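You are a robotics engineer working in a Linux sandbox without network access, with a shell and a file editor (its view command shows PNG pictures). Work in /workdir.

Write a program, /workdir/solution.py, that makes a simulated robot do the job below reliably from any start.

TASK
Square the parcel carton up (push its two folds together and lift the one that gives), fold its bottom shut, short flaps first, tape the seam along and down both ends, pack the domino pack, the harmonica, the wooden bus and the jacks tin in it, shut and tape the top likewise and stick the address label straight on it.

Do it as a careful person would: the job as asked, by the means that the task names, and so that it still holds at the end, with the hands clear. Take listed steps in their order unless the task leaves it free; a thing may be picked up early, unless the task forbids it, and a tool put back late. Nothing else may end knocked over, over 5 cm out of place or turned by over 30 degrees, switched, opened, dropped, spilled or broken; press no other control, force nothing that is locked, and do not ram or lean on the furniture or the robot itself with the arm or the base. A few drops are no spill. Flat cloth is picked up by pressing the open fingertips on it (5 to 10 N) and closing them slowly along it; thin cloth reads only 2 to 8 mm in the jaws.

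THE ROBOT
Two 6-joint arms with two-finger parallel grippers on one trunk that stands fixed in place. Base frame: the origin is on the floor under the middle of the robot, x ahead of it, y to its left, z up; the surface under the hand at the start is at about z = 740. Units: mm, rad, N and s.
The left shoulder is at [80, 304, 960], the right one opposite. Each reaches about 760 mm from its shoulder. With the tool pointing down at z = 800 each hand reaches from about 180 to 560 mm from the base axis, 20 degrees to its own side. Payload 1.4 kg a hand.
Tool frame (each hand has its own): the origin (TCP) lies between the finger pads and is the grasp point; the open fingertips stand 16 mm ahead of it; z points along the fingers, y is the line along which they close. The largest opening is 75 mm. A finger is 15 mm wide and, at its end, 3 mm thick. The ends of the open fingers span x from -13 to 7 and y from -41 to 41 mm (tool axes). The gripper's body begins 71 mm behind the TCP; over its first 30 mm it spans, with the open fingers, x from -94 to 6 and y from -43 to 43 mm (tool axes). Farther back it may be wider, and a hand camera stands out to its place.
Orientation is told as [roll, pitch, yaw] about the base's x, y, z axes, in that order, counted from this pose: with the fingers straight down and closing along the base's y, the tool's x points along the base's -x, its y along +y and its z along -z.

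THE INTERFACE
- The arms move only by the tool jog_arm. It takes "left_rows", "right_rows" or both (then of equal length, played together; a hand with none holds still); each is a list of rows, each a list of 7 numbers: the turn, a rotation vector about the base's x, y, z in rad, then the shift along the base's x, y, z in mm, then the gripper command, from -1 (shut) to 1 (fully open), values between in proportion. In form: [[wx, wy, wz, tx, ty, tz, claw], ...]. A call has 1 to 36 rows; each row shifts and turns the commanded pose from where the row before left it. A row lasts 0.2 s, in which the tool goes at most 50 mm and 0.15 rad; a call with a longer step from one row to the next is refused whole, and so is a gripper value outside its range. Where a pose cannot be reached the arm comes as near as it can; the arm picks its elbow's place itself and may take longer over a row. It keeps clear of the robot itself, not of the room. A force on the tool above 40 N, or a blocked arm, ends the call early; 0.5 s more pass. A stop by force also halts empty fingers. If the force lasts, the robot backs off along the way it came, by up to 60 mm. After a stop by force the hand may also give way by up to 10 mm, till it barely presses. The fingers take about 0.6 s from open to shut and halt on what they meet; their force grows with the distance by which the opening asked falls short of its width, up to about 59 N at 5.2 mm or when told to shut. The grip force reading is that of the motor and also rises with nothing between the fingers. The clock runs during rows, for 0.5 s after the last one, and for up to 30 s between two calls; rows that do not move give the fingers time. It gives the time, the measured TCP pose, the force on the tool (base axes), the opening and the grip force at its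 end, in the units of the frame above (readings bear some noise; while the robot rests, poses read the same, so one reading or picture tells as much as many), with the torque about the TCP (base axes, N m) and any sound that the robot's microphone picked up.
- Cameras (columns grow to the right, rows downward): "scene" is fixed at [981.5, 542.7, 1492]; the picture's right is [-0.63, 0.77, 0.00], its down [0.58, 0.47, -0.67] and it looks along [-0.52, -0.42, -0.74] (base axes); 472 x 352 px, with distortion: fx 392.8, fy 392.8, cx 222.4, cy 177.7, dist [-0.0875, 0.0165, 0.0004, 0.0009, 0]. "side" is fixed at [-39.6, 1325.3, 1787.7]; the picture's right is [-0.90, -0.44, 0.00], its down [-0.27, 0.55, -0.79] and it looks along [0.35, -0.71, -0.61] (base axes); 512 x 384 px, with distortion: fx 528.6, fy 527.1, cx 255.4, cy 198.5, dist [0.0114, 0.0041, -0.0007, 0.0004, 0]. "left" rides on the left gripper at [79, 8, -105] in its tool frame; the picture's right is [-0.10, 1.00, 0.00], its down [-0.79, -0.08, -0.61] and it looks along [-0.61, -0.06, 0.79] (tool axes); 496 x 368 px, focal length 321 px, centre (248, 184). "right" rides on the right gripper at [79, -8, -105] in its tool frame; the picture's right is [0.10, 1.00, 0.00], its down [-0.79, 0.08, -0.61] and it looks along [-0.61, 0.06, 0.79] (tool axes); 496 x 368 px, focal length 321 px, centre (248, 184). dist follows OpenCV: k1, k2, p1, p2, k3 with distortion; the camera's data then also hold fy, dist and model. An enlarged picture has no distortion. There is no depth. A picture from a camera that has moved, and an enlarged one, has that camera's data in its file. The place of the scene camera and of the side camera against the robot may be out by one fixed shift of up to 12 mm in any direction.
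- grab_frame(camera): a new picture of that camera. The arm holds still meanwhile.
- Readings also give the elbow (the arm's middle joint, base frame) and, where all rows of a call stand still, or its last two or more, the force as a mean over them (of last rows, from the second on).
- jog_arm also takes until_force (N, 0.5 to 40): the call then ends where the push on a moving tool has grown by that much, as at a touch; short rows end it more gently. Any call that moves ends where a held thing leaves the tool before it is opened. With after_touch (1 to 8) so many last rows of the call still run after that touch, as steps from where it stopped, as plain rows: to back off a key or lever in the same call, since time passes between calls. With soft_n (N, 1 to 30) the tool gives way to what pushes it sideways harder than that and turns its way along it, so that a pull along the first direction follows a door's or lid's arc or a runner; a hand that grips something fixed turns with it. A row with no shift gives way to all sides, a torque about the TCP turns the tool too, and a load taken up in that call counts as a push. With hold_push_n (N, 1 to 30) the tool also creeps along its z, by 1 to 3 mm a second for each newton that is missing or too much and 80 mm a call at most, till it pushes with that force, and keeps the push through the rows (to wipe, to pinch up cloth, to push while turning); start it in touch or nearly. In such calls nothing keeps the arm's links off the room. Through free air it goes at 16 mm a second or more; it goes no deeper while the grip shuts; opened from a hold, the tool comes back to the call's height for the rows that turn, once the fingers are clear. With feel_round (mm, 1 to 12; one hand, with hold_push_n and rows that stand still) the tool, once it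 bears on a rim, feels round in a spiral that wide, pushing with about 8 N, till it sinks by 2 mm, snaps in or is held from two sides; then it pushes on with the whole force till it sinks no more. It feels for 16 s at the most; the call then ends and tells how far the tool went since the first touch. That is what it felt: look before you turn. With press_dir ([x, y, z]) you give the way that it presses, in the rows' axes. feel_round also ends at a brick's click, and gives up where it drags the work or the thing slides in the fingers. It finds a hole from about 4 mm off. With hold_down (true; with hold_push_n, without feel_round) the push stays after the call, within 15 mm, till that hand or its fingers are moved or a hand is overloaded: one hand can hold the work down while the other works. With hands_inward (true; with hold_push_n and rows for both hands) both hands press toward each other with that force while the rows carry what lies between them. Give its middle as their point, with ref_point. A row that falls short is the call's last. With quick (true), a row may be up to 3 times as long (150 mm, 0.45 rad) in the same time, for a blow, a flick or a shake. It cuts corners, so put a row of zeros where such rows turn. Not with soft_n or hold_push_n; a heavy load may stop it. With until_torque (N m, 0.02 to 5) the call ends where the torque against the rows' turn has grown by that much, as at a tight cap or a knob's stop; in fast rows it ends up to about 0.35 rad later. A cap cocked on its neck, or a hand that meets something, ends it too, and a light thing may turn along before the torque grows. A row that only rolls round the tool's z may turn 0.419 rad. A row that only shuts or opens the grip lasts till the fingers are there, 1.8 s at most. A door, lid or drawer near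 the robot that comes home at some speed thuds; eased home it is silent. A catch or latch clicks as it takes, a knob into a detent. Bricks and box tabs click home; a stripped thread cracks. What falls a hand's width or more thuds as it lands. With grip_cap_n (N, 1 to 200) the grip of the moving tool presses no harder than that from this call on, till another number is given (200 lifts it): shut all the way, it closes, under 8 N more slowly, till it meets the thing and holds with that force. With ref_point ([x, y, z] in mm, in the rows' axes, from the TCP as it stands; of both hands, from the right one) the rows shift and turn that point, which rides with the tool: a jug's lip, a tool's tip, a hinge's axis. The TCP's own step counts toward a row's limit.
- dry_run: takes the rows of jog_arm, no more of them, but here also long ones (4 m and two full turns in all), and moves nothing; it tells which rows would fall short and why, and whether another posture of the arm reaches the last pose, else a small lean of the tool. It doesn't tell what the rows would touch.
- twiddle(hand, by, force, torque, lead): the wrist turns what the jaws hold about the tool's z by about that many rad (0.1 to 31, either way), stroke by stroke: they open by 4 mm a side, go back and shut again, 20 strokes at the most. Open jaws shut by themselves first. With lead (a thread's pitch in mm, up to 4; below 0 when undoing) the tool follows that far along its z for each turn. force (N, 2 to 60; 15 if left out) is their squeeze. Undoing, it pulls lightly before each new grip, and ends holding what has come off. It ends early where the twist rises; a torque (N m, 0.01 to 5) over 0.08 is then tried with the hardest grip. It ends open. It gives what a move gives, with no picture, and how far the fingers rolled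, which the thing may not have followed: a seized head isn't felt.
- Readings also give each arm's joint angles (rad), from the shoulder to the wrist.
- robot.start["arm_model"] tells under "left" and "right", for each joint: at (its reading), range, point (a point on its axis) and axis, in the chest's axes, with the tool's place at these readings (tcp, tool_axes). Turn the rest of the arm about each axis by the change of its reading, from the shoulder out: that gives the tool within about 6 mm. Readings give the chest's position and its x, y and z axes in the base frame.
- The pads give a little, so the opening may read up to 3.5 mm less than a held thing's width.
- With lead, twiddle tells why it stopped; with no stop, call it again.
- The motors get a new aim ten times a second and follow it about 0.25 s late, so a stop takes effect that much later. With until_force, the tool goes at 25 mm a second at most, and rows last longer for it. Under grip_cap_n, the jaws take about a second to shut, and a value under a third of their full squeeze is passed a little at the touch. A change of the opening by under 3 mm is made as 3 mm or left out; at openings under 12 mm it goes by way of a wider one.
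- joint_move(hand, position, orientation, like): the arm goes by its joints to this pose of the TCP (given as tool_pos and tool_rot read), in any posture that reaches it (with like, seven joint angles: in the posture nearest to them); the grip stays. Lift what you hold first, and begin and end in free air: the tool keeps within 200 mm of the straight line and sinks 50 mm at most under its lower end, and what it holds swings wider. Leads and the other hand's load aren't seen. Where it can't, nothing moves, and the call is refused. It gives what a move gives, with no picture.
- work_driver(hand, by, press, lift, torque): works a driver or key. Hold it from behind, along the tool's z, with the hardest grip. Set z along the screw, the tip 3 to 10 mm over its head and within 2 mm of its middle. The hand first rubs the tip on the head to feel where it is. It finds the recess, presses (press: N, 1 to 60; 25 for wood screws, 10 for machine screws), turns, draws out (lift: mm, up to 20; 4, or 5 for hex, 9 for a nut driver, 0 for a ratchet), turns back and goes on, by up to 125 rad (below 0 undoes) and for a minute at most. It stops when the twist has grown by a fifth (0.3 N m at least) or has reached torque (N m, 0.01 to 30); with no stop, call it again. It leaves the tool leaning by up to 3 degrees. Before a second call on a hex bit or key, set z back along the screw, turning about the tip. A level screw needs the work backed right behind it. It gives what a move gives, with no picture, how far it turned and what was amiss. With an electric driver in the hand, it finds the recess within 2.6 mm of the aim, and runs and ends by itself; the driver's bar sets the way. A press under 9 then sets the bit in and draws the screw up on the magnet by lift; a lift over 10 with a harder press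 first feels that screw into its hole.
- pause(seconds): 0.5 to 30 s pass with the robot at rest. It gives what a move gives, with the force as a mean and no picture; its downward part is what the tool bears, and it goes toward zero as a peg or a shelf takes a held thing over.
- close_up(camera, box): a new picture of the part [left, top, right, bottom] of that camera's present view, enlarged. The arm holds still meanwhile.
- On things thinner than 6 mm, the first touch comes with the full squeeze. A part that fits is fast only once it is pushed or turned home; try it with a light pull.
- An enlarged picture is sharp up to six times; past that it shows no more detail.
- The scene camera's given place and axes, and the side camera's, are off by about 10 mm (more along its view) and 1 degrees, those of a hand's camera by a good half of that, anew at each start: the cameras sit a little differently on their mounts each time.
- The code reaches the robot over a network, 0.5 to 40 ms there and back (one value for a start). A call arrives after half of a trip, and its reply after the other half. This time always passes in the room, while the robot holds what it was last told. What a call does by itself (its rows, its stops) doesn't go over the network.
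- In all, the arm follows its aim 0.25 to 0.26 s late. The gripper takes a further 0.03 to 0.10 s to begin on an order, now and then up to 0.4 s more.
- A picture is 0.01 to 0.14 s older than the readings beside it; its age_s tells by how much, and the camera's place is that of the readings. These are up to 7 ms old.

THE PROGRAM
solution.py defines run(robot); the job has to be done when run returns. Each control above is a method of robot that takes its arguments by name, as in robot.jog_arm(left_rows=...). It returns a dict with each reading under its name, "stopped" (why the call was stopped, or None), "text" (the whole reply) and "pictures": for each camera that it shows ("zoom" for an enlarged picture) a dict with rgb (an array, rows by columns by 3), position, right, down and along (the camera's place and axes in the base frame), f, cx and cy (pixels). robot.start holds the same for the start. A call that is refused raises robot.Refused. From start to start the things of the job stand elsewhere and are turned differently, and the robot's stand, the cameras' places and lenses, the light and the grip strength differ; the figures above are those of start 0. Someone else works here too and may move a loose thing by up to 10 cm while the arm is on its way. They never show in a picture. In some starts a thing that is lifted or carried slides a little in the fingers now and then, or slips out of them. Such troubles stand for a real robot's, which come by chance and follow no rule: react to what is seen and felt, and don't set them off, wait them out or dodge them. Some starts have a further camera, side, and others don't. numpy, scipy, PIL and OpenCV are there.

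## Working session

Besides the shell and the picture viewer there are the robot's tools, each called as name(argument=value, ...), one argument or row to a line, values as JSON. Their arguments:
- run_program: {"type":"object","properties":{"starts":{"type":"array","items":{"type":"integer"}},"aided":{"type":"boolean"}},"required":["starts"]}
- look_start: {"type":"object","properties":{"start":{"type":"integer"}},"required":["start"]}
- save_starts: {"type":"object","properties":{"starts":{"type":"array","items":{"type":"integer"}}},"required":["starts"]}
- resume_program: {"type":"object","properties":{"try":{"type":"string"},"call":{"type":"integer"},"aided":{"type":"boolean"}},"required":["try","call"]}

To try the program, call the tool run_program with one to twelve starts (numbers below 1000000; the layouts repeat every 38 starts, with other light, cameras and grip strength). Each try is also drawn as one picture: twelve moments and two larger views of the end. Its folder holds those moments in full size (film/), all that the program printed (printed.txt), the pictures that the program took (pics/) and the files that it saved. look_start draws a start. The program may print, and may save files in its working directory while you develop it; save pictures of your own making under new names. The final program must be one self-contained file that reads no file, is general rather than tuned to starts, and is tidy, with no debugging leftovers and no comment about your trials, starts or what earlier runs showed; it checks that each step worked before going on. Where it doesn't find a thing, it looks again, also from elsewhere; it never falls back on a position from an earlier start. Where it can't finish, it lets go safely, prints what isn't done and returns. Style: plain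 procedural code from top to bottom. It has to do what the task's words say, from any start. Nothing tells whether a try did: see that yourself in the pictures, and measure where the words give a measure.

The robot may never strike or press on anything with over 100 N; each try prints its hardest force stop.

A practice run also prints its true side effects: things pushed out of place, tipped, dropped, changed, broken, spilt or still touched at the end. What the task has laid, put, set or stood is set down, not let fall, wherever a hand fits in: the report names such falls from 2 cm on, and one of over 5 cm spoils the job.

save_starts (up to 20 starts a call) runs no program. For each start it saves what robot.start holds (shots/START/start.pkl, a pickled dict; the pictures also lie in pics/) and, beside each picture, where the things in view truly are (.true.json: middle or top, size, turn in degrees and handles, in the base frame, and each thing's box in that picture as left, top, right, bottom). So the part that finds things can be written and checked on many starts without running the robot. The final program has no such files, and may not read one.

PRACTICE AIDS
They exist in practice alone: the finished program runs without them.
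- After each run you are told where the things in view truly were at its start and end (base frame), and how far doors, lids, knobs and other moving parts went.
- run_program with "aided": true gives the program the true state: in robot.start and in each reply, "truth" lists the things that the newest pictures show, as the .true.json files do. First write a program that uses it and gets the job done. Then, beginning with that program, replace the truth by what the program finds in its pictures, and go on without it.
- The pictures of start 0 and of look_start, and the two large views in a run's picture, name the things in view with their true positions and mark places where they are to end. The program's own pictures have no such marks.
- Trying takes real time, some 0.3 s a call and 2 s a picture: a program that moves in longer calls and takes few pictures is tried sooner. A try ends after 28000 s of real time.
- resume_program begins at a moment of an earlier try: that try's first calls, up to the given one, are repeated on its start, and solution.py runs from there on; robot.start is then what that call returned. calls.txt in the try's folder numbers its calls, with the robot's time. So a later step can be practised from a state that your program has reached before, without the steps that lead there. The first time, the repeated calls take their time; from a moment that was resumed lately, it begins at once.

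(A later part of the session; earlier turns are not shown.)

```bash
cd /workdir; cat src/p1_core.py
```

```text
"""Square up a flat parcel carton, tape its bottom, pack it, tape its top and label it.

Units are mm, rad and N. A pose is (position, rotation matrix) of a tool. The program first
calibrates both arms and their cameras on the packing board; from then on all poses are true ones
in the frame of that calibration, and only move() and tool_pose() deal with the robot's own figures.
A solid is a list of boxes, each (middle, axes, half sizes).
A step that cannot go on raises RuntimeError.
"""
import cv2
import numpy as np

X, Y, Z = np.eye(3)
HANDS = ("left", "right")
SIDE = {"left": 1, "right": -1}
OTHER = {"left": "right", "right": "left"}

state = {}


# ---------------------------------------------------------------- geometry

def vec(*values):
    return np.array(values, float)


def norm(v):
    return float(np.linalg.norm(v))


def unit(v):
    return v / norm(v)


def level(v):
    return v * vec(1, 1, 0)


def cross(a, b):
    return vec(a[1] * b[2] - a[2] * b[1], a[2] * b[0] - a[0] * b[2], a[0] * b[1] - a[1] * b[0])


def rot(w):
    """Rotation matrix of a rotation vector."""
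    return cv2.Rodrigues(np.asarray(w, float))[0]


def rotvec(R):
    return cv2.Rodrigues(R)[0].ravel()


def axes(x, y, z):
    return np.column_stack([x, y, z])


def heading(angle):
    return vec(np.cos(angle), np.sin(angle), 0)


def azimuth(v):
    return float(np.arctan2(v[1], v[0]))


def wrap(angle, period=2 * np.pi):
    return (angle + period / 2) % period - period / 2


def drum(middle, R, radius, half_height):
    """A cylinder along the third axis of R, as a solid."""
    half = vec(0.985 * radius, 0.264 * radius, half_height)
    return [(middle, R @ rot(Z * k * np.pi / 6), half) for k in range(6)]


def stack(solid):
    return [np.array(part) for part in zip(*solid)]


def distances(points, boxes):
    """Signed distance of each point to the nearest of the stacked boxes."""
    middles, Rs, halves = boxes
    beyond = np.abs((points[None] - middles[:, None]) @ Rs) - halves[:, None]
    outside = np.sqrt((np.maximum(beyond, 0) ** 2).sum(2))
    return (outside + np.minimum(beyond.max(2), 0)).min(0)


def least_squares(misfit, x, prior, spread, tolerance, rounds=4):
    """Gauss-Newton fit with a Gaussian prior, in which misfits beyond the tolerance count little."""
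    for _ in range(rounds):
        r = misfit(x)
        J = np.column_stack([(misfit(x + 1e-3 * step) - r) * 1e3 for step in np.diag(spread)])
        change = np.zeros(len(x))
        for _ in range(6):
            weight = 1 / (1 + ((r + J @ change) / tolerance) ** 2) / 9
            normal = J.T @ (J * weight[:, None]) + np.eye(len(x))
            change = -np.linalg.solve(normal, J.T @ (weight * r) + (x - prior) / spread)
        x = x + change * spread
        if np.abs(change).max() < 0.01:
            break
    return x


# ---------------------------------------------------------------- the arms

DOWN = np.diag([-1.0, 1, -1])
TIP = vec(0, 0, 16)
FULL_OPENING = 75
BASE = {hand: vec(60, 300 * SIDE[hand], 960) for hand in HANDS}
SHOULDER, UPPER_ARM, WRIST = 20, 264, 74
FOREARM, FOREARM_BEND = np.hypot(245, 60), np.arctan2(60, 245)
WRIST_TO_TOOL = vec(44, 0, 166.3)
JOINT_LOW = vec(-2.583, -1.536, 0.035, -1.536, 0.035, -2.059)
JOINT_HIGH = vec(3.019, 2.059, 3.054, 1.536, 3.107, 2.059)
SERVO_STIFFNESS = vec(250, 220, 220, 11, 12, 9.5)           # N m per rad
LINK_GIVE = np.radians([0, 0.05, 0.07, 0.4, 0.4, 0.4])      # rad per N m, unseen by the motors
LINK_WEIGHTS = vec(0, 6, 12, 4, 4, 7)


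def joints_for(hand, p, R):
    """Joint angles that give a pose, and how far they are from the nearest limit."""
    wrist = p - R @ WRIST_TO_TOOL - BASE[hand]
    swing = azimuth(wrist)
    out, fingers = heading(swing), R[:, 2]
    pitch = (np.arctan2(fingers @ out, fingers[2]) + 1) % (2 * np.pi) - 1
    lean = np.arcsin(np.clip(fingers @ cross(Z, out), -1, 1))
    r = wrist @ out - SHOULDER - WRIST * np.sin(pitch)
    h = wrist[2] - WRIST * np.cos(pitch)
    stretch = (r * r + h * h - UPPER_ARM ** 2 - FOREARM ** 2) / (2 * UPPER_ARM * FOREARM)
    bend = np.arccos(np.clip(stretch, -1, 1))
    shoulder = np.arctan2(r, h) - np.arctan2(FOREARM * np.sin(bend), UPPER_ARM + FOREARM * np.cos(bend))
    elbow = bend + FOREARM_BEND
    roll = azimuth((rot(Z * swing) @ rot(Y * (pitch - np.pi)) @ rot(X * lean) @ DOWN).T @ R[:, 0])
    s = SIDE[hand]
    q = vec(-s * swing, shoulder, elbow, pitch - shoulder - elbow, np.pi / 2 + s * lean, -s * roll)
    return q, min((q - JOINT_LOW).min(), (JOINT_HIGH - q).min(), bend - 0.25 - max(stretch - 1, 0))


def arm_at(hand, q):
    """The tool's pose at these joint angles, with a point on each joint's axis and these axes."""
    s = SIDE[hand]
    swing, pitch = -s * q[0], q[1] + q[2] + q[3]
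    out = heading(swing)
    points = [BASE[hand], BASE[hand] + SHOULDER * out]
    for length, slope in ((UPPER_ARM, q[1]), (FOREARM, q[1] + q[2] - FOREARM_BEND), (WRIST, pitch)):
        points.append(points[-1] + length * (out * np.sin(slope) + Z * np.cos(slope)))
    pitched = rot(Z * swing) @ rot(Y * (pitch - np.pi))
    R = pitched @ rot(X * s * (q[4] - np.pi / 2)) @ DOWN @ rot(Z * -s * q[5])
    across = pitched[:, 1]
    directions = np.array([-s * Z, across, across, across, s * pitched[:, 0], -s * R[:, 2]])
    return points[4] + R @ WRIST_TO_TOOL, R, np.array(points + points[4:]), directions


def weight_torques(hand, q):
    """Torque of the arm's own weight about each joint, in N m."""
    p, R, points, directions = arm_at(hand, q)
    middles = np.vstack([(points[:3] + points[1:4]) / 2, points[3:5], p + R @ vec(-40, 0, -95)])
    weights = np.cumsum(LINK_WEIGHTS[::-1])[::-1]
    moments = np.cumsum((middles * LINK_WEIGHTS[:, None])[::-1], 0)[::-1] - points * weights[:, None]
    return (moments[:, 0] * directions[:, 1] - moments[:, 1] * directions[:, 0]) / 1000


def corrected(hand, q, torques, errors):
    """True pose at the read joint angles; errors holds six joint offsets, then the base's shift."""
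    p, R = arm_at(hand, q + errors[:6] + LINK_GIVE * torques)[:2]
    return p + errors[6:9], R


def read_pose(hand):
    roll, pitch, yaw = state["reading"][hand + "_tool_rot"]
    return vec(*state["reading"][hand + "_tool_pos"]), rot(Z * yaw) @ rot(Y * pitch) @ rot(X * roll) @ DOWN


def true_pose(hand, pose):
    q = joints_for(hand, *pose)[0]
    return corrected(hand, q, weight_torques(hand, q), state["errors"][hand])


def tool_pose(hand):
    return true_pose(hand, read_pose(hand))


def tip_place(hand):
    p, R = tool_pose(hand)
    return p + R @ TIP


def motor_joints(hand, pose):
    """The joint readings at which the tool truly has this pose, and their margin to the limits."""
    errors = state["errors"][hand]
    q, margin = joints_for(hand, pose[0] - errors[6:9], pose[1])
    q = q - errors[:6] - LINK_GIVE * weight_torques(hand, q)
    return q, min(margin + 0.03, (q - JOINT_LOW).min(), (JOINT_HIGH - q).min())


def placing(point, R, at=TIP):
    """The pose with rotation R that has the tool's point `at` on the given point."""
    return point - R @ at, R


def pushing(hand, pose, force, at=TIP):
    """The pose to ask of the soft arm so that, held up at `pose`, its point `at` exerts the force."""
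    shift = state["errors"][hand][6:9]
    q = joints_for(hand, pose[0] - shift, pose[1])[0]
    p, R, points, directions = arm_at(hand, q)
    torques = (np.cross(p + R @ at - points, force) * directions).sum(1) / 1000
    p, R = arm_at(hand, q + torques / SERVO_STIFFNESS)[:2]
    return p + shift, R


def within_reach(hand, pose, margin=0.1):
    """The same fingertip place, with the fingers turned as little as the reach needs."""
    tip = pose[0] + pose[1] @ TIP
    out = unit(level(tip - BASE[hand]))
    for angle in np.arange(0, 1.3, 0.03):
        for axis in (cross(out, Z), out / 2, -out / 2, Z / 2, -Z / 2):
            eased = placing(tip, rot(axis * angle) @ pose[1])
            if motor_joints(hand, eased)[1] >= margin:
                return eased
    return pose


# ---------------------------------------------------------------- keeping clear

FINGER_LEVELS = ((15, -5, 3), (9, -11, 4), (2, -17, 5.5), (-6, -25, 7), (-14, -32, 10),
                 (-24, -41, 14), (-36, -53, 19), (-48, -72, 25), (-57, -94, 25))     # z, least x, thickness
TRUNK = stack([(vec(0, 0, 827), np.eye(3), vec(151, 425, 28)), (vec(0, 0, 400), np.eye(3), vec(90, 90, 400))])
PARKED = vec(-0.3, -0.05, 1.55, 1.3, np.pi / 2, 0)
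UPWARD = vec(0, -0.25, -0.55, 0.6, 0, 0)                     # a change of joint angles that lifts the hand
HAND_HULL = vec([-38, 0, -71, 85], [-17, 0, 18, 45])         # what the robot keeps off its own trunk


def hand_balls(hand, opening):
    """The gripper and its camera as balls (x, y, z, radius) in the tool's frame."""
    balls = []
    for z, least, thickness in FINGER_LEVELS:
        r = thickness / 2
        for x in np.linspace(least + r, 6 - r, 2 + int((6 - least) / (thickness + 6))):
            balls += [(x, s * (opening / 2 + r), z, r) for s in (-1, 1)]
    balls += [(x, y, -79, 13) for x in np.linspace(-83, -5, 4) for y in np.linspace(-34, 34, 4)]
    balls += [(-44, 0, z, 30) for z in (-115, -140, -165)] + [(-85, 0, -113, 14)]
    balls += [(x, 6 * SIDE[hand], -127, 9) for x in (0, 20, 40, 60)] + [(88, 8 * SIDE[hand], -122, 23)]
    return np.array(balls, float)


def as_balls(solid, pose):
    """A solid that is held, as balls in the frame of the tool's pose."""
    balls = []
    for middle, R, half in solid:
        radius = max(half.min(), 6)
        spots = [np.linspace(-1, 1, 1 + int(1.2 * h / radius - 0.5)) * max(h - radius, 0) for h in half]
        balls += [(*(middle + R @ spot - pose[0]) @ pose[1], 1.1 * radius)
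                  for spot in np.stack(np.meshgrid(*spots), -1).reshape(-1, 3)]
    return np.array(balls)


def tool_balls(hand):
    return np.vstack([hand_balls(hand, max(state["opening"][hand], jaw_width(hand))), state["load"][hand]])


def arm_balls(hand, q, tool):
    """The whole arm at the read joint angles as balls; the first eight are its shoulder and upper arm."""
    errors = state["errors"][hand]
    p, R, points, directions = arm_at(hand, q + errors[:6])
    shoulder, elbow, wrist, last = points[1:5]
    motor = directions[4] * SIDE[hand]
    links = [(*(points[0] - Z * drop), 48) for drop in (0, 40)]
    links += [(*(shoulder + (elbow - shoulder) * f), 42) for f in np.linspace(0, 1, 6)]
    links += [(*(elbow + (wrist - elbow) * f), 37) for f in np.linspace(0.17, 1, 6)]
    links += [(*(last + motor * d), 30) for d in (25, 50)] + [(*((wrist + last) / 2 + motor * 30), 32)]
    balls = np.vstack([links, np.column_stack([p + tool[:, :3] @ R.T, tool[:, 3]])])
    balls[:, :3] += errors[6:9]
    return balls


def present_joints(hand):
    return joints_for(hand, *read_pose(hand))[0]


def balls_gap(a, b):
    squares = (a[:, :3] ** 2).sum(1)[:, None] + (b[:, :3] ** 2).sum(1) - 2 * a[:, :3] @ b[:, :3].T
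    return float((np.sqrt(np.maximum(squares, 0)) - a[:, 3:] - b[:, 3]).min())


def obstacles(skip=()):
    return stack([box for name, solid in state["solids"].items() if name not in skip for box in solid])


def own_room(hand, q, balls):
    """Free room between an arm and the robot's own trunk and shoulder, of which the robot keeps wide."""
    p, R = arm_at(hand, q)[:2]
    hull = np.vstack([balls[14:], np.column_stack([p + HAND_HULL[:, :3] @ R.T, HAND_HULL[:, 3]])])
    return min((distances(hull[:, :3], TRUNK) - hull[:, 3]).min(), balls_gap(balls[17:], balls[:8]) - 20)


def clearance(hand, q, tool, boxes, other=None):
    """Free room round an arm at these joint angles."""
    balls = arm_balls(hand, q, tool)
    room = min((distances(balls[4:, :3], boxes) - balls[4:, 3]).min(), own_room(hand, q, balls))
    return room if other is None else min(room, balls_gap(balls, other) - 25)


# ---------------------------------------------------------------- moving

def command(name, **arguments):
    reply = getattr(state["robot"], name)(**arguments)
    if "left_tool_pos" in reply:
        state["reading"] = reply
    return reply


def resync(*hands):
    """Take a resting, untouched tool's place as the place that it was last sent to."""
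    for hand in hands:
        state["aim"][hand] = read_pose(hand)


def play(stations, speed, spin, wait=0, **options):
    """Send the hands through stations (position, rotation, opening) given in the robot's own figures."""
    rows, aims = {hand: [] for hand in stations}, {hand: [state["aim"][hand]] for hand in stations}
    for leg in zip(*stations.values()):
        steps = {hand: (rotvec(R @ aims[hand][-1][1].T), p - aims[hand][-1][0], opening)
                 for hand, (p, R, opening) in zip(stations, leg)}
        count = int(max(max(norm(w) / spin, norm(d) / speed) for w, d, _ in steps.values())) + 1
        for hand, (w, d, opening) in steps.items():
            p, R = aims[hand][-1]
            rows[hand] += [[*(w / count), *(d / count), 2 * opening / FULL_OPENING - 1]] * count
            aims[hand] += [(p + d * k / count, rot(w * k / count) @ R) for k in range(1, count + 1)]
    for hand in stations:
        rows[hand] += [[0] * 6 + rows[hand][-1][6:]] * wait
        aims[hand] += aims[hand][-1:] * wait
        state["opening"][hand] = stations[hand][-1][2]
    total = len(rows[hand])
    for first in range(0, total, 36):
        batch = {hand + "_rows": np.array(rows[hand][first:first + 36]).tolist() for hand in stations}
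        reply = command("jog_arm", **batch, **options)
        state["heard"] += reply["text"]
        for hand in stations:
            state["aim"][hand] = aims[hand][min(first + 36, total)]
        short = "out of reach" in reply["text"] and any(
            norm(read_pose(hand)[0] - state["aim"][hand][0]) > 25 for hand in stations)
        if reply["stopped"] or short:
            resync(*stations)
            if short or "until_force" not in options:
                raise RuntimeError(f"a move was cut short ({reply['stopped'] or 'out of reach'})")
            return True
    return False


def move(paths, speed=40, spin=0.12, wait=0, opening=None, **options):
    """Move hands along lists of true poses, each with an optional opening. True if a touch ended it."""
    stations = {}
    for hand, path in paths.items():
        stations[hand] = []
        width = state["opening"][hand] if opening is None else opening
        for pose in path:
            q, margin = motor_joints(hand, pose)
            if margin < -0.1:
                raise RuntimeError(f"the {hand} hand cannot reach {pose[0].round()}")
            width = pose[2] if len(pose) > 2 else width
            stations[hand].append((*arm_at(hand, np.clip(q, JOINT_LOW + 0.01, JOINT_HIGH - 0.01))[:2], width))
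    return play(stations, speed, spin, wait, **options)


def shift(hand, by, speed=40, **options):
    p, R = state["aim"][hand]
    return play({hand: [(p + by, R, state["opening"][hand])]}, speed, 0.12, **options)


def grip(hands, opening, wait=4, **options):
    play({hand: [(*state["aim"][hand], opening)] for hand in hands}, 40, 0.12, wait, **options)


def jaw_width(hand):
    return state["reading"][hand + "_grip_width"]


def joint_line(hand, a, b):
    """Joint angles from a (left out) to b, close enough together to be checked and followed."""
    count = int(np.abs((b - a) * vec(500, 450, 400, 280, 220, 130)).sum() / 35) + 1
    return [a + (b - a) * k / count for k in range(1, count + 1)]


def find_route(hand, start, goal, other, skip, margin):
    """A way through joint space that keeps clear, by as few and as slight detours as will do."""
    boxes, tool = obstacles(skip), tool_balls(hand)
    ends = [(arm_at(hand, q)[0], clearance(hand, q, tool, boxes, other) - 2) for q in (start, goal)]
    if ends[1][1] < -4:
        return None

    def is_clear(q):
        p = arm_at(hand, q)[0]
        needed = min([margin] + [room + 0.15 * max(norm(p - end) - 20, 0) for end, room in ends])
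        return clearance(hand, q, tool, boxes, other) >= needed

    chance = np.random.default_rng(0)
    for attempt in range(600):
        detours = (chance.normal(size=(2, 6)) * 0.4 * chance.random() + chance.random((2, 1)) * UPWARD) * min(attempt / 60, 1)
        shares = vec(0, 1) + chance.random(2) ** 2 * vec(0.4, -0.4)
        vias = [start + (goal - start) * share + detour for share, detour in zip(shares, detours)]
        stops = [start, *np.clip(vias, JOINT_LOW + 0.05, JOINT_HIGH - 0.05), goal] if attempt else [start, goal]
        route = [q for a, b in zip(stops, stops[1:]) for q in joint_line(hand, a, b)]
        if min(q[2] for q in route) >= min(FOREARM_BEND + 0.2, start[2]) and all(map(is_clear, route[::-4] + route)):
            return route
    return None


def travel_joints(goals, speed=45, skip=(), margin=18):
    """Take the hands to these joint angles through free air: together if they can, else in turn."""
    for order in (list(goals), list(goals)[::-1]):
        places, routes = {hand: present_joints(hand) for hand in HANDS}, {}
        for hand in order:
            other = arm_balls(OTHER[hand], places[OTHER[hand]], tool_balls(OTHER[hand]))
            routes[hand] = find_route(hand, places[hand], goals[hand], other, skip, margin)
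            places[hand] = goals[hand]
        if all(routes.values()):
            break
    else:
        if len(goals) == 1:
            raise RuntimeError(f"there is no free way for the {hand} hand")
        for hand in HANDS:
            travel_joints({hand: PARKED}, speed, skip, margin)
        for hand in HANDS:
            travel_joints({hand: goals[hand]}, speed, skip, margin)
        return
    longest = max(map(len, routes.values()))
    even = {hand: [route[(k + 1) * len(route) // longest - 1 if (k + 1) * len(route) >= longest else 0]
                   for k in range(longest)] for hand, route in routes.items()}
    tools = {hand: tool_balls(hand) for hand in HANDS}
    together = len(goals) == 2 and all(
        balls_gap(*(arm_balls(hand, even[hand][k], tools[hand]) for hand in HANDS)) > 45 for k in range(longest))
    for group in [even] if together else [{hand: routes[hand]} for hand in order]:
        play({hand: [(*arm_at(hand, q)[:2], state["opening"][hand]) for q in route]
              for hand, route in group.items()}, speed, speed / 320, wait=1)
    resync(*goals)


def travel(goals, opening=None, **options):
    """Take the hands to these true poses through free air."""
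    joints = {}
    for hand, pose in goals.items():
        joints[hand], margin = motor_joints(hand, pose)
        if margin < 0:
            raise RuntimeError(f"the {hand} hand cannot reach {pose[0].round()}")
        if opening is not None:
            state["opening"][hand] = opening
    travel_joints(joints, **options)


def park(*hands):
    for hand in hands:
        if norm(present_joints(hand) - PARKED) > 0.2:
            travel_joints({hand: PARKED})


def settle(goals, speed=20):
    """Move to true poses in free air, then make up for what the soft joints have left."""
    for _ in range(2):
        move({hand: [pose] for hand, pose in goals.items()}, speed)
        resync(*goals)


def room_for(hand, pose, boxes, opening):
    """How well a pose can be taken: the free room round the arm, less where a joint nears its limit."""
    q, margin = motor_joints(hand, pose)
    if margin < 0.03:
        return -100
    return min(clearance(hand, q, hand_balls(hand, opening), boxes), 150 * margin)
```

```bash
cd /workdir; cat src/p2_camera.py src/p3_calib.py src/p4_things.py
```

```text
# ---------------------------------------------------------------- pictures

def place_camera(view, errors):
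    """The view with its camera's true place and axes; errors[9:] is the shift and turn of its mount."""
    p, R = corrected(view["hand"], view["joints"], view["torques"], errors)
    offset, turned = view["mount"]
    return dict(view, tool=(p, R), eye=p + R @ (offset + errors[9:12]), axes=R @ rot(errors[12:15]) @ turned)


def project(view, points):
    """Pixel places and depths of points."""
    seen = (points - view["eye"]) @ view["axes"]
    return view["centre"] + view["focal"] * seen[..., :2] / np.maximum(seen[..., 2:], 1), seen[..., 2]


def sample(image, pixels, outside=0):
    flat = pixels.astype(np.float32).reshape(-1, pixels.shape[-2], 2)
    values = cv2.remap(image, flat, None, cv2.INTER_LINEAR, borderValue=(outside,) * 3)
    return values.reshape(pixels.shape[:-1] + image.shape[2:])


def rays_through(view, pixels):
    ones = np.ones(pixels.shape[:-1] + (1,))
    return np.concatenate([(pixels - view["centre"]) / view["focal"], ones], -1) @ view["axes"].T


def unhidden(view):
    """1 where the picture shows the room, 0 where the robot is in the way."""
    p, R = view["tool"]
    own = view["own"][view["own"][:, 2] > -100]
    balls = np.vstack([np.column_stack([p + own[:, :3] @ R.T, own[:, 3] + 3]), view["other"] + vec(0, 0, 0, 14)])
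    height, width = view["rgb"].shape[:2]
    rays = rays_through(view, np.dstack(np.meshgrid(np.arange(1.5, width, 4), np.arange(1.5, height, 4))))
    rays /= np.linalg.norm(rays, axis=2, keepdims=True)
    offsets = balls[:, :3] - view["eye"]
    free = (rays @ offsets.T < np.sqrt(np.abs((offsets ** 2).sum(1) - balls[:, 3] ** 2))).all(2)
    return cv2.resize(cv2.morphologyEx(free.astype(np.float32), cv2.MORPH_OPEN, np.ones((5, 5))), (width, height))


def make_view(hand, picture):
    p, R = read_pose(hand)
    q, other = joints_for(hand, p, R)[0], OTHER[hand]
    turned = axes(picture["right"], picture["down"], picture["along"])
    view = dict(hand=hand, joints=q, torques=weight_torques(hand, q), rgb=picture["rgb"].astype(np.float32),
                focal=picture["f"], centre=vec(picture["cx"], picture["cy"]) - 0.5,
                mount=(R.T @ (picture["position"] - p), R.T @ turned), own=hand_balls(hand, jaw_width(hand)),
                other=arm_balls(other, present_joints(other), tool_balls(other)))
    view = place_camera(view, state["errors"][hand])
    return dict(view, free=unhidden(view))


def snapshot(hand):
    return make_view(hand, command("grab_frame", camera=hand)["pictures"][hand])


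def vantage(hand, target, distance, toward, steep, others=()):
    """Joint angles from which the hand's camera sees the target, about so far off and in about that direction."""
    offset, turned = state["mount"][hand]
    sight = unit(turned @ vec(0, -0.2, 1))
    across = unit(Y - sight * sight[1])
    in_tool, here, options = axes(sight, across, cross(sight, across)), present_joints(hand), []
    for aside in np.arange(-1.6, 1.61, 0.4):
        for slope in np.clip(steep + vec(-0.4, -0.2, 0, 0.2), 0.3, 1.5):
            facing = rot(Z * (toward + aside)) @ rot(Y * slope)
            for roll in np.arange(-2, 2.1, 0.5):
                R = facing @ rot(X * roll) @ in_tool.T
                for scale in (0.8, 1, 1.2):
                    q, margin = motor_joints(hand, (target - facing[:, 0] * distance * scale - R @ offset, R))
                    cost = (aside * np.cos(slope)) ** 2 + 2 * (slope - steep) ** 2 + 3 * (scale - 1) ** 2
                    if margin > 0.12:
                        options.append((cost + 0.02 * norm(q - here) ** 2, *q))
    boxes, tool = obstacles(), tool_balls(hand)
    for option in sorted(options):
        q = vec(*option[1:])
        if clearance(hand, q, tool, boxes) > 25 and all(balls_gap(arm_balls(hand, q, tool), other) > 70 for other in others):
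            return q
    raise RuntimeError(f"the {hand} camera cannot be aimed at {target.round()}")


def look(targets, distance, toward=1.2, steep=0.95):
    """Views of the hands' targets; each hand looks inward by `toward` from straight ahead."""
    goals, taken = {}, [arm_balls(hand, present_joints(hand), tool_balls(hand)) for hand in HANDS if hand not in targets]
    for hand, target in targets.items():
        state["opening"][hand] = state["opening"][hand] if len(state["load"][hand]) else FULL_OPENING
        goals[hand] = vantage(hand, target, distance, -SIDE[hand] * toward, steep, taken)
        taken.append(arm_balls(hand, goals[hand], tool_balls(hand)))
    travel_joints(goals)
    return [snapshot(hand) for hand in targets]


def ground_grid(x_range, y_range, z, cell):
    xs, ys = np.meshgrid(np.arange(*x_range, cell), np.arange(*y_range, cell), indexing="ij")
    return np.stack([xs, ys, np.full(xs.shape, z)], -1).astype(float)


def evidence(views, images, points):
    """Sum over the views of their images at the points, and how many views see each point."""
    total, count = 0, 0
    for view, image in zip(views, images):
        pixels, depth = project(view, points)
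        seen = sample(view["free"], pixels) * (depth > 30)
        total, count = total + seen * sample(image, pixels), count + seen
    return total, count


def first_hits(view, pixels, boxes):
    """For each pixel the number of the stacked box that it shows, -1 for none."""
    middles, Rs, halves = boxes
    start, way = (view["eye"] - middles)[:, None] @ Rs, rays_through(view, pixels)[None] @ Rs + 1e-12
    one, two = (-halves[:, None] - start) / way, (halves[:, None] - start) / way
    enter, leave = np.minimum(one, two).max(2), np.maximum(one, two).min(2)
    enter = np.where((enter < leave) & (enter > 0), enter, np.inf)
    return np.where(np.isinf(enter.min(0)), -1, enter.argmin(0))


def edge_marks(solid, spacing):
    """Marks along all edges of a solid: box number, place in that box's half sizes, and the edge's axis."""
    marks = []
    for number, (_, _, half) in enumerate(solid):
        for axis in range(3):
            count = int(2 * half[axis] / spacing + 0.4)
            for along in (np.arange(count) + 0.5) / max(count, 1) * 2 - 1:
                marks += [(number, *np.roll([along, a, b], axis), axis) for a in (-1, 1) for b in (-1, 1)]
    marks = np.array(marks)
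    return marks[:, 0].astype(int), marks[:, 1:4], marks[:, 4].astype(int)


def mark_points(boxes, numbers, places):
    middles, Rs, halves = boxes
    return middles[numbers] + (Rs[numbers] @ (places * halves[numbers])[..., None])[..., 0]


def outline(view, solid, others, marks):
    """The marks on a solid's outline: box numbers, places, pixels, outward normals and the box of `others` behind."""
    numbers, places, axis = marks
    boxes = stack(solid + others)
    points = mark_points(boxes, numbers, places)
    pixels, depth = project(view, points)
    along = project(view, points + boxes[1][numbers, :, axis])[0] - pixels
    normals = along[:, ::-1] * vec(1, -1) / (np.linalg.norm(along, axis=1)[:, None] + 1e-9)
    keep = (depth > 30) & (sample(view["free"], pixels) > 0.9)
    numbers, places, pixels, normals = numbers[keep], places[keep], pixels[keep], normals[keep]
    one, two = (first_hits(view, pixels + s * 0.3 * normals, boxes) for s in (-1, 1))
    swap = two == numbers
    inner, outer = np.where(swap, two, one), np.where(swap, one, two)
    keep = (inner == numbers) & ((outer < 0) | (outer >= len(solid)))
    normals = np.where(swap[:, None], -normals, normals)
    return [part[keep] for part in (numbers, places, pixels, normals, np.maximum(outer - len(solid), -1))]


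def find_edges(view, signal, pixels, normals, reach):
    """Along each normal, where the signal drops from above to below zero: the pixel, and whether there is one."""
    if not len(pixels):
        return pixels, np.zeros(0, bool)
    steps = np.arange(-reach - 4, reach + 4.1, 0.5)
    line = pixels[:, None] + steps[None, :, None] * normals[:, None]
    sideways = (normals[:, ::-1] * vec(1, -1))[:, None]
    profile = sum(sample(signal, line + k * sideways) for k in (-1.5, 0, 1.5)) / 3
    sums, at, rows = np.cumsum(profile, 1), np.arange(8, len(steps) - 8), np.arange(len(pixels))
    contrast = np.minimum(sums[:, at - 1] - sums[:, at - 7], sums[:, at] - sums[:, at + 6]) / 6
    drop = profile[:, at - 2] - profile[:, at + 2]
    free = sample(view["free"], line)
    usable = (contrast > 0.1) & (free[:, at - 6] > 0.9) & (free[:, at + 6] > 0.9)
    worth = np.where(usable, drop * (1 - 0.4 * np.abs(steps[at]) / reach), 0)
    best = np.clip(worth.argmax(1), 1, len(at) - 2)
    before, peak, after = (drop[rows, best + k] for k in (-1, 0, 1))
    fine = np.clip(0.25 * (before - after) / np.minimum(before - 2 * peak + after, -1e-6), -0.5, 0.5)
    return pixels + (steps[at][best] + fine)[:, None] * normals, worth[rows, best] > 0.2


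def warmth(view):
    """About 1 on card and -1 on the green board."""
    red, green = view["rgb"][..., 0], view["rgb"][..., 1]
    return 8 * (red - green) / (red + green + 20)


# ---------------------------------------------------------------- calibration

BOARD_TOP, BOARD_HALF = 749, vec(180, 460, 4.5)
CARD = 3.5
LONG, SHORT = 220, 150                  # the carton's inner sizes
LONG_WALL, SHORT_WALL, FLAP = 91, 82, 76
SURVEY = ((0.42, 0.14, 1.93, 0.72, 1.45, -1.83), (-0.29, 0.37, 1.57, 1.34, 1.2, -1.6),
          (0.67, -0.15, 2.16, 0.6, 1.63, -0.78), (0.7, 0.15, 2.03, 1.06, 2.45, -0.62),
          (-0.35, 0.1, 1.6, 1.35, 1.57, 0.0), (0.49, 0.33, 1.66, 1.3, 2.05, 0.78),
          (-0.1, 0.0, 2.37, 0.72, 0.46, 1.35), (-0.77, -0.07, 2.53, 0.88, 0.35, 1.65),
          (0.1, -0.1, 1.6, 1.4, 1.57, 0.3))
ERROR_SPREAD = vec(0.004, 0.004, 0.004, 0.045, 0.02, 0.05, 9, 9, 9, 6, 6, 6, 0.008, 0.008, 0.008)
CARD_GLOW = 0.7                         # pixels by which blur spreads the brighter side of an edge
FINGERTIPS = vec([6, -39, 16], [6, 39, 16])


def board_solid(x, y, yaw):
    return [(vec(x, y, BOARD_TOP - BOARD_HALF[2]), rot(Z * yaw), BOARD_HALF)]


def flat_solid(x, y, yaw):
    """The carton as it lies folded flat: four walls in two layers, each with its two flaps."""
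    Q, solid = rot(Z * yaw), []
    for side, z, slope, length, wall in ((75, 4, 0, LONG, LONG_WALL), (-110, 6.3, -0.035, SHORT, SHORT_WALL),
                                         (-75, 11, 0, LONG, LONG_WALL), (110, 8.3, -0.035, SHORT, SHORT_WALL)):
        middle, R = vec(x, y, BOARD_TOP) + Q @ vec(0, side, z), Q @ rot(X * slope)
        solid.append((middle, R, vec(wall, length, CARD) / 2))
        solid += [(middle + Q @ X * s * (wall + FLAP) / 2, R, vec(FLAP, length - 6, CARD) / 2) for s in (-1, 1)]
    return solid


def fingertip_pixels(views):
    """The open fingers' tips: the upper ends of the two wedges that stay dark in all pictures."""
    steady = np.percentile([view["rgb"].max(2) for view in views], 70, axis=0).astype(np.float32)
    p, R = views[0]["tool"]
    tips = []
    for u, v in project(views[0], p + FINGERTIPS @ R.T)[0].astype(int):
        patch = cv2.resize(steady[v - 50:v + 70, u - 60:u + 60], None, fx=4, fy=4)
        dark = patch < (np.percentile(patch[320:], 8) + np.median(patch[:160])) / 2
        _, labels, stats, _ = cv2.connectedComponentsWithStats(dark.astype(np.uint8))
        rows, columns = np.nonzero(labels == 1 + stats[1:, cv2.CC_STAT_AREA].argmax())
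        tips.append((vec(columns[rows < rows.min() + 10].mean(), rows.min() - 0.5) + 0.5) / 4 - 0.5 + (u - 60, v - 50))
    return np.array(tips)


def fingertip_misfit(view, tips):
    p, R = view["tool"]
    return 4 * (project(view, p + FINGERTIPS @ R.T)[0] - tips).ravel()


def best_rectangle(image, grid, half, rim, yaws):
    """Place and yaw of the rectangle that has the most of the image inside it and the least round it."""
    cell = grid[0, 1, 1] - grid[0, 0, 1]
    span = int((norm(half) + rim) / cell)
    offsets = np.stack(np.mgrid[-span:span + 1, -span:span + 1], -1) * cell
    results = []
    for yaw in yaws:
        beyond = (np.abs(offsets @ rot(Z * yaw)[:2, :2]) - half).max(-1)
        fit = cv2.filter2D(image, -1, np.sign(-beyond) * (beyond < rim), borderType=cv2.BORDER_CONSTANT)
        results.append((fit.max(), *grid.reshape(-1, 3)[fit.argmax(), :2], yaw))
    return vec(*max(results)[1:])


def rough_layout(views):
    """Board and flat carton, to a few centimetres, from a map of what is green."""
    grid = ground_grid((60, 860), (-760, 760), BOARD_TOP, 6)
    total, count = evidence(views, [np.clip(3.3 - 3 * np.abs(warmth(view) + 1.3), -1, 1) for view in views], grid)
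    green = total / (count + 0.5)
    board = best_rectangle(green + 0.5 * count / (count + 0.5), grid, BOARD_HALF[:2], 50, np.arange(-0.12, 0.13, 0.03))
    on_board = (np.abs((grid[..., :2] - board[:2]) @ rot(Z * board[2])[:2, :2]) < BOARD_HALF[:2] - 15).all(-1)
    return board, best_rectangle(-green * on_board, grid, vec(121, 185), 35, np.arange(-0.8, 0.81, 0.05))


def calibrate(views):
    """Fit the errors of both arms and cameras, the board and the flat carton to the edges in the views."""
    tips, start = {}, []
    for hand in HANDS:
        own = [view for view in views if view["hand"] == hand]
        tips[hand] = fingertip_pixels(own)
        start.append(least_squares(lambda e: fingertip_misfit(place_camera(own[0], e), tips[hand]),
                                   np.zeros(15), 0, ERROR_SPREAD, 1e3))

    def placed(x):
        return [place_camera(view, x[:15] if view["hand"] == "left" else x[15:30]) for view in views]

    views = [dict(view, free=unhidden(view), warmth=warmth(view)) for view in placed(np.concatenate(start))]
    x = prior = np.concatenate([*start, *rough_layout(views)])
    spread = np.concatenate([ERROR_SPREAD, ERROR_SPREAD, (100, 100, 0.2) * 2])
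    marks = edge_marks(flat_solid(0, 0, 0) + board_solid(0, 0, 0), 12)

    def misfit(x):
        boxes, cameras = stack(flat_solid(*x[33:]) + board_solid(*x[30:33])), placed(x)
        edges = [((project(view, mark_points(boxes, numbers, places))[0] - pixels) * normals).sum(1)
                 for view, (numbers, places, pixels, normals) in zip(cameras, found)]
        own = {view["hand"]: view for view in cameras}
        return np.concatenate([fingertip_misfit(own[hand], tips[hand]) for hand in HANDS] + edges)

    for reach in (45, 35, 25, 15, 8, 5):
        flat, board, found = flat_solid(*x[33:]), board_solid(*x[30:33]), []
        for view in placed(x):
            card = outline(view, flat, board, [part[marks[0] < 12] for part in marks])
            rim = outline(view, board, flat, [part[marks[0] == 12] * k for part, k in zip(marks, (0, 1, 1))])
            card, rim = [part[card[4] == 0] for part in card], [part[rim[4] < 0] for part in rim]
            numbers, places, pixels, normals = map(np.concatenate, zip(card, (rim[0] + 12, rim[1], rim[2], -rim[3])))
            pixels, good = find_edges(view, view["warmth"], pixels, normals, reach)
            found.append((numbers[good], places[good], (pixels - CARD_GLOW * normals)[good], normals[good]))
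        x = least_squares(misfit, x, prior, spread, reach / 5, 3)
    state["errors"] = {"left": x[:15], "right": x[15:30]}
    for view in placed(x):
        p, R = view["tool"]
        state["mount"][view["hand"]] = R.T @ (view["eye"] - p), R.T @ view["axes"]
    return placed(x), x[30:33], x[33:], np.abs(misfit(x))


# ---------------------------------------------------------------- finding things

# Ranges of log(red / green), log(blue / green) and log brightness, counted from the carton's colour.
COLOURS = {"card": ((-0.06, 0.15), (-0.2, 0.06), (-9, 0.3)), "shaded card": ((-0.04, 0.6), (-0.7, 0.06), (-9, -0.45)),
           "board": ((-0.8, -0.33), (0.08, 0.42), (-9, 9)),
           "wood": ((-0.2, -0.04), (0.03, 0.22), (-0.3, 9)), "blue": ((-9, -0.35), (0.55, 9), (-9, 9)),
           "red": ((0.2, 9), (0.0, 9), (-9, 9)), "yellow": ((-0.35, -0.03), (-9, -0.1), (-9, 9)),
           "lit yellow": ((-0.35, -0.17), (-9, 0.17), (0.25, 9)),
           "orange": ((0.0, 9), (-9, -0.12), (-9, 9)), "steel": ((-0.3, -0.12), (0.19, 0.5), (-1.5, 9)),
           "white": ((-0.34, -0.12), (0.24, 0.55), (0.0, 9)), "black": ((-0.36, -0.1), (0.27, 0.7), (-9, -0.5))}
# The things to pack: their size, the colours of their upper part, and that part's size.
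ITEMS = {"domino pack": (vec(90, 46, 28), ["blue"], vec(90, 46, 28)), "jacks tin": (vec(52, 52, 28), ["red"], vec(52, 52, 28)),
         "wooden bus": (vec(80, 32, 30), ["yellow", "lit yellow"], vec(79, 25, 24)),
         "harmonica": (vec(102, 28, 20), ["steel"], vec(90, 25, 5))}
FEEDER, LABEL = vec(118, 120, 75), vec(100, 76, 0.4)
ROLL, ROLLER, ROLLER_RADIUS, GUN_HALF_WIDTH = vec(38, 11, 0), vec(142, -51, 0), 11.5, 29
CORNERS = vec(*[(i, j, k) for i in (-1, 1) for j in (-1, 1) for k in (-1, 1)])


def silhouette(view, solid):
    """1 where the picture would show the solid."""
    middles, Rs, halves = stack(solid)
    pixels, depths = project(view, middles[:, None] + (CORNERS * halves[:, None]) @ Rs.transpose(0, 2, 1))
    mask = np.zeros(view["free"].shape, np.uint8)
    for corners in (pixels[depths.min(1) > 15] * 16).astype(np.int32):
        cv2.fillConvexPoly(mask, cv2.convexHull(corners), 1, cv2.LINE_8, 4)
    return mask


def log_colours(view):
    red, green, blue = np.log(cv2.GaussianBlur(view["rgb"], (3, 3), 0.6) + 6).transpose(2, 0, 1)
    return np.dstack([red - green, blue - green, green])


def learn_colours(views, flat, board):
    """Each camera's colour of card, and how strongly it tells the board from that."""
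    for hand in HANDS:
        on_card, on_board = [], []
        for view in (view for view in views if view["hand"] == hand):
            colours, free, card = log_colours(view), view["free"] > 0.9, silhouette(view, flat) > 0
            on_card.append(colours[free & card])
            on_board.append(colours[free & ~card & (silhouette(view, board) > 0) & (warmth(view) < 0)])
        card = np.median(np.vstack(on_card), 0)
        strength = norm((np.median(np.vstack(on_board), 0) - card)[:2]) / 0.55
        state["colour"][hand] = card, vec(strength, strength, 1)


def coloured(view, names):
    """From 0 to 1, how well each pixel has one of these colours."""
    if "tints" not in view:
        card, strength = state["colour"][view["hand"]]
        view["tints"] = ((log_colours(view) - card) / strength).astype(np.float32)
    fits = []
    for name in names:
        low, high = np.array(COLOURS[name], np.float32).T
        fits.append(np.minimum(view["tints"] - low, high - view["tints"]).min(2))
    return np.clip(np.max(fits, 0) / 0.05 + 0.5, 0, 1)


def signal(view, own, around=("board", "wood"), hidden_by=()):
    """1 on a thing's own colours, -1 on those round it, 0 where the picture does not tell."""
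    inside = coloured(view, own)
    image = (inside - coloured(view, around) * (1 - inside)) * view["free"]
    covering = [box for name in hidden_by for box in state["solids"].get(name, [])]
    return image * (1 - cv2.dilate(silhouette(view, covering), np.ones((5, 5)))) if covering else image


def fit_shape(views, signals, shape, guess, spread, rounds=16):
    """The figures for which shape(figures) covers most of the signals, and the signals' mean on it."""
    def covered(figures, images):
        solid = shape(figures)
        masks = [silhouette(view, solid) for view in views]
        return sum(cv2.mean(image, mask)[0] * cv2.countNonZero(mask) for image, mask in zip(images, masks))

    chance, size = np.random.default_rng(0), len(guess)
    middle, scatter, best = np.zeros(size), np.eye(size), np.zeros(size)
    for _ in range(rounds):
        trials = np.vstack([best, chance.multivariate_normal(middle, scatter, 8 * size + 16)])
        worth = [covered(guess + trial * spread, signals) - 3 * trial @ trial for trial in trials]
        elite = trials[np.argsort(worth)[::-1][:len(trials) // 5]]
        scatter = 0.35 * scatter + 0.65 * (elite - middle).T @ (elite - middle) / len(elite)
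        middle, best = elite.mean(0), elite[0]
    figures = guess + middle * spread
    return figures, covered(figures, signals) / (covered(figures, [view["free"] for view in views]) + 300)


def search_map(views, signals, z, half, near=None):
    """The best place and yaw, on or just off the board, for a level rectangle at height z."""
    x, y, _ = state["board"]
    grid = ground_grid((x - 290, x + 260), (y - 560, y + 560), z, 4)
    if near is not None:
        grid = ground_grid((near[0] - 190, near[0] + 190), (near[1] - 190, near[1] + 190), z, 4)
    total, count = evidence(views, signals, grid)
    inside = (np.abs(grid[..., :2] - (x, y)) < BOARD_HALF[:2] + 50).all(-1)
    return best_rectangle((total / (count + 0.7) + 0.25) * inside - 0.25, grid, half, 8, np.arange(0, np.pi, 0.15))


def item_shape(name, middle, R, part=0):
    """A thing as a solid: all of it, or with part = 2 its coloured part."""
    half = ITEMS[name][part] / 2
    middle = middle + R[:, 2] * (ITEMS[name][0][2] / 2 - half[2])
    return drum(middle, R, half[0], half[2]) if name == "jacks tin" else [(middle, R, half)]


def item_solid(name, x, y, yaw, part=0):
    """A thing that lies on the board, or on the table beside it."""
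    beyond = (np.abs((vec(x, y) - state["board"][:2]) @ rot(Z * state["board"][2])[:2, :2]) - BOARD_HALF[:2]).max()
    ground = BOARD_TOP - np.interp(beyond, (-3, 15), (0, 2 * BOARD_HALF[2]))
    return item_shape(name, vec(x, y, ground + ITEMS[name][0][2] / 2), rot(Z * yaw), part)


def gun_solid(middle, R, nose=True):
    """The tape gun: x runs from the handle to the roller, z along the roller."""
    solid = [(middle + R @ vec(x, -17.5, 0), R, vec(21.5, 11.5, 16)) for x in (-131.5, -88.5, -45.5)]
    solid += drum(middle + R @ ROLL, R, 54, 25)
    if nose:
        solid += [(middle + R @ vec(112, -36, 0), R @ rot(Z * -0.5), vec(42, 18, GUN_HALF_WIDTH)),
                  (middle + R @ ROLL, R, vec(22, 22, GUN_HALF_WIDTH))]
    return solid


def lying_gun(x, y, yaw, nose=True):
    return gun_solid(vec(x, y, BOARD_TOP + GUN_HALF_WIDTH), rot(Z * yaw), nose)


def feeder_solid(x, y, yaw):
    return [(vec(x, y, BOARD_TOP + FEEDER[2] / 2), rot(Z * yaw), FEEDER / 2)]


def label_solid(x, y, yaw, z=BOARD_TOP + FEEDER[2]):
    return [(vec(x, y, z), rot(Z * yaw), LABEL / 2)]


def see_item(name, views, near=None):
    size, colours, seen = ITEMS[name]
    signals = [signal(view, colours, hidden_by=("gun", "feeder", "label", "carton")) for view in views]
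    guess = search_map(views, signals, BOARD_TOP + size[2], seen[:2] / 2, near)
    return fit_shape(views, signals, lambda f: item_solid(name, *f, 2), guess, vec(5, 5, 0.12))


def see_gun(views):
    def signals(own, around=("board", "wood")):
        return [signal(view, own, around, ["carton"]) for view in views]

    hub = search_map(views, [a + 0.6 * b for a, b in zip(signals(["orange"], ["board"]), signals(["red"], ["wood"]))],
                     BOARD_TOP + 54, vec(47, 47))
    yaws = np.arange(-np.pi, np.pi, 0.04)
    handles = vec(*hub[:2], BOARD_TOP + 45) + np.array([[rot(Z * yaw) @ vec(x, -28, 0) for x in range(-185, -70, 8)]
                                                        for yaw in yaws])
    total, count = evidence(views, signals(["red"]), handles)
    yaw = yaws[(total / (count + 0.7)).sum(1).argmax()]
    guess = vec(*(hub[:2] - (rot(Z * yaw) @ ROLL)[:2]), yaw)
    return fit_shape(views, signals(["red", "orange"]), lambda f: lying_gun(*f, nose=False), guess, vec(6, 6, 0.06))


def see_label(views):
    signals = [signal(view, ["white"], ["board", "wood", "black"]) for view in views]
    guess = search_map(views, signals, BOARD_TOP + FEEDER[2], LABEL[:2] / 2)
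    figures, quality = fit_shape(views, signals, lambda f: label_solid(*f), guess, vec(4, 4, 0.08))
    return vec(*figures[:2], wrap(figures[2], np.pi)), quality
```

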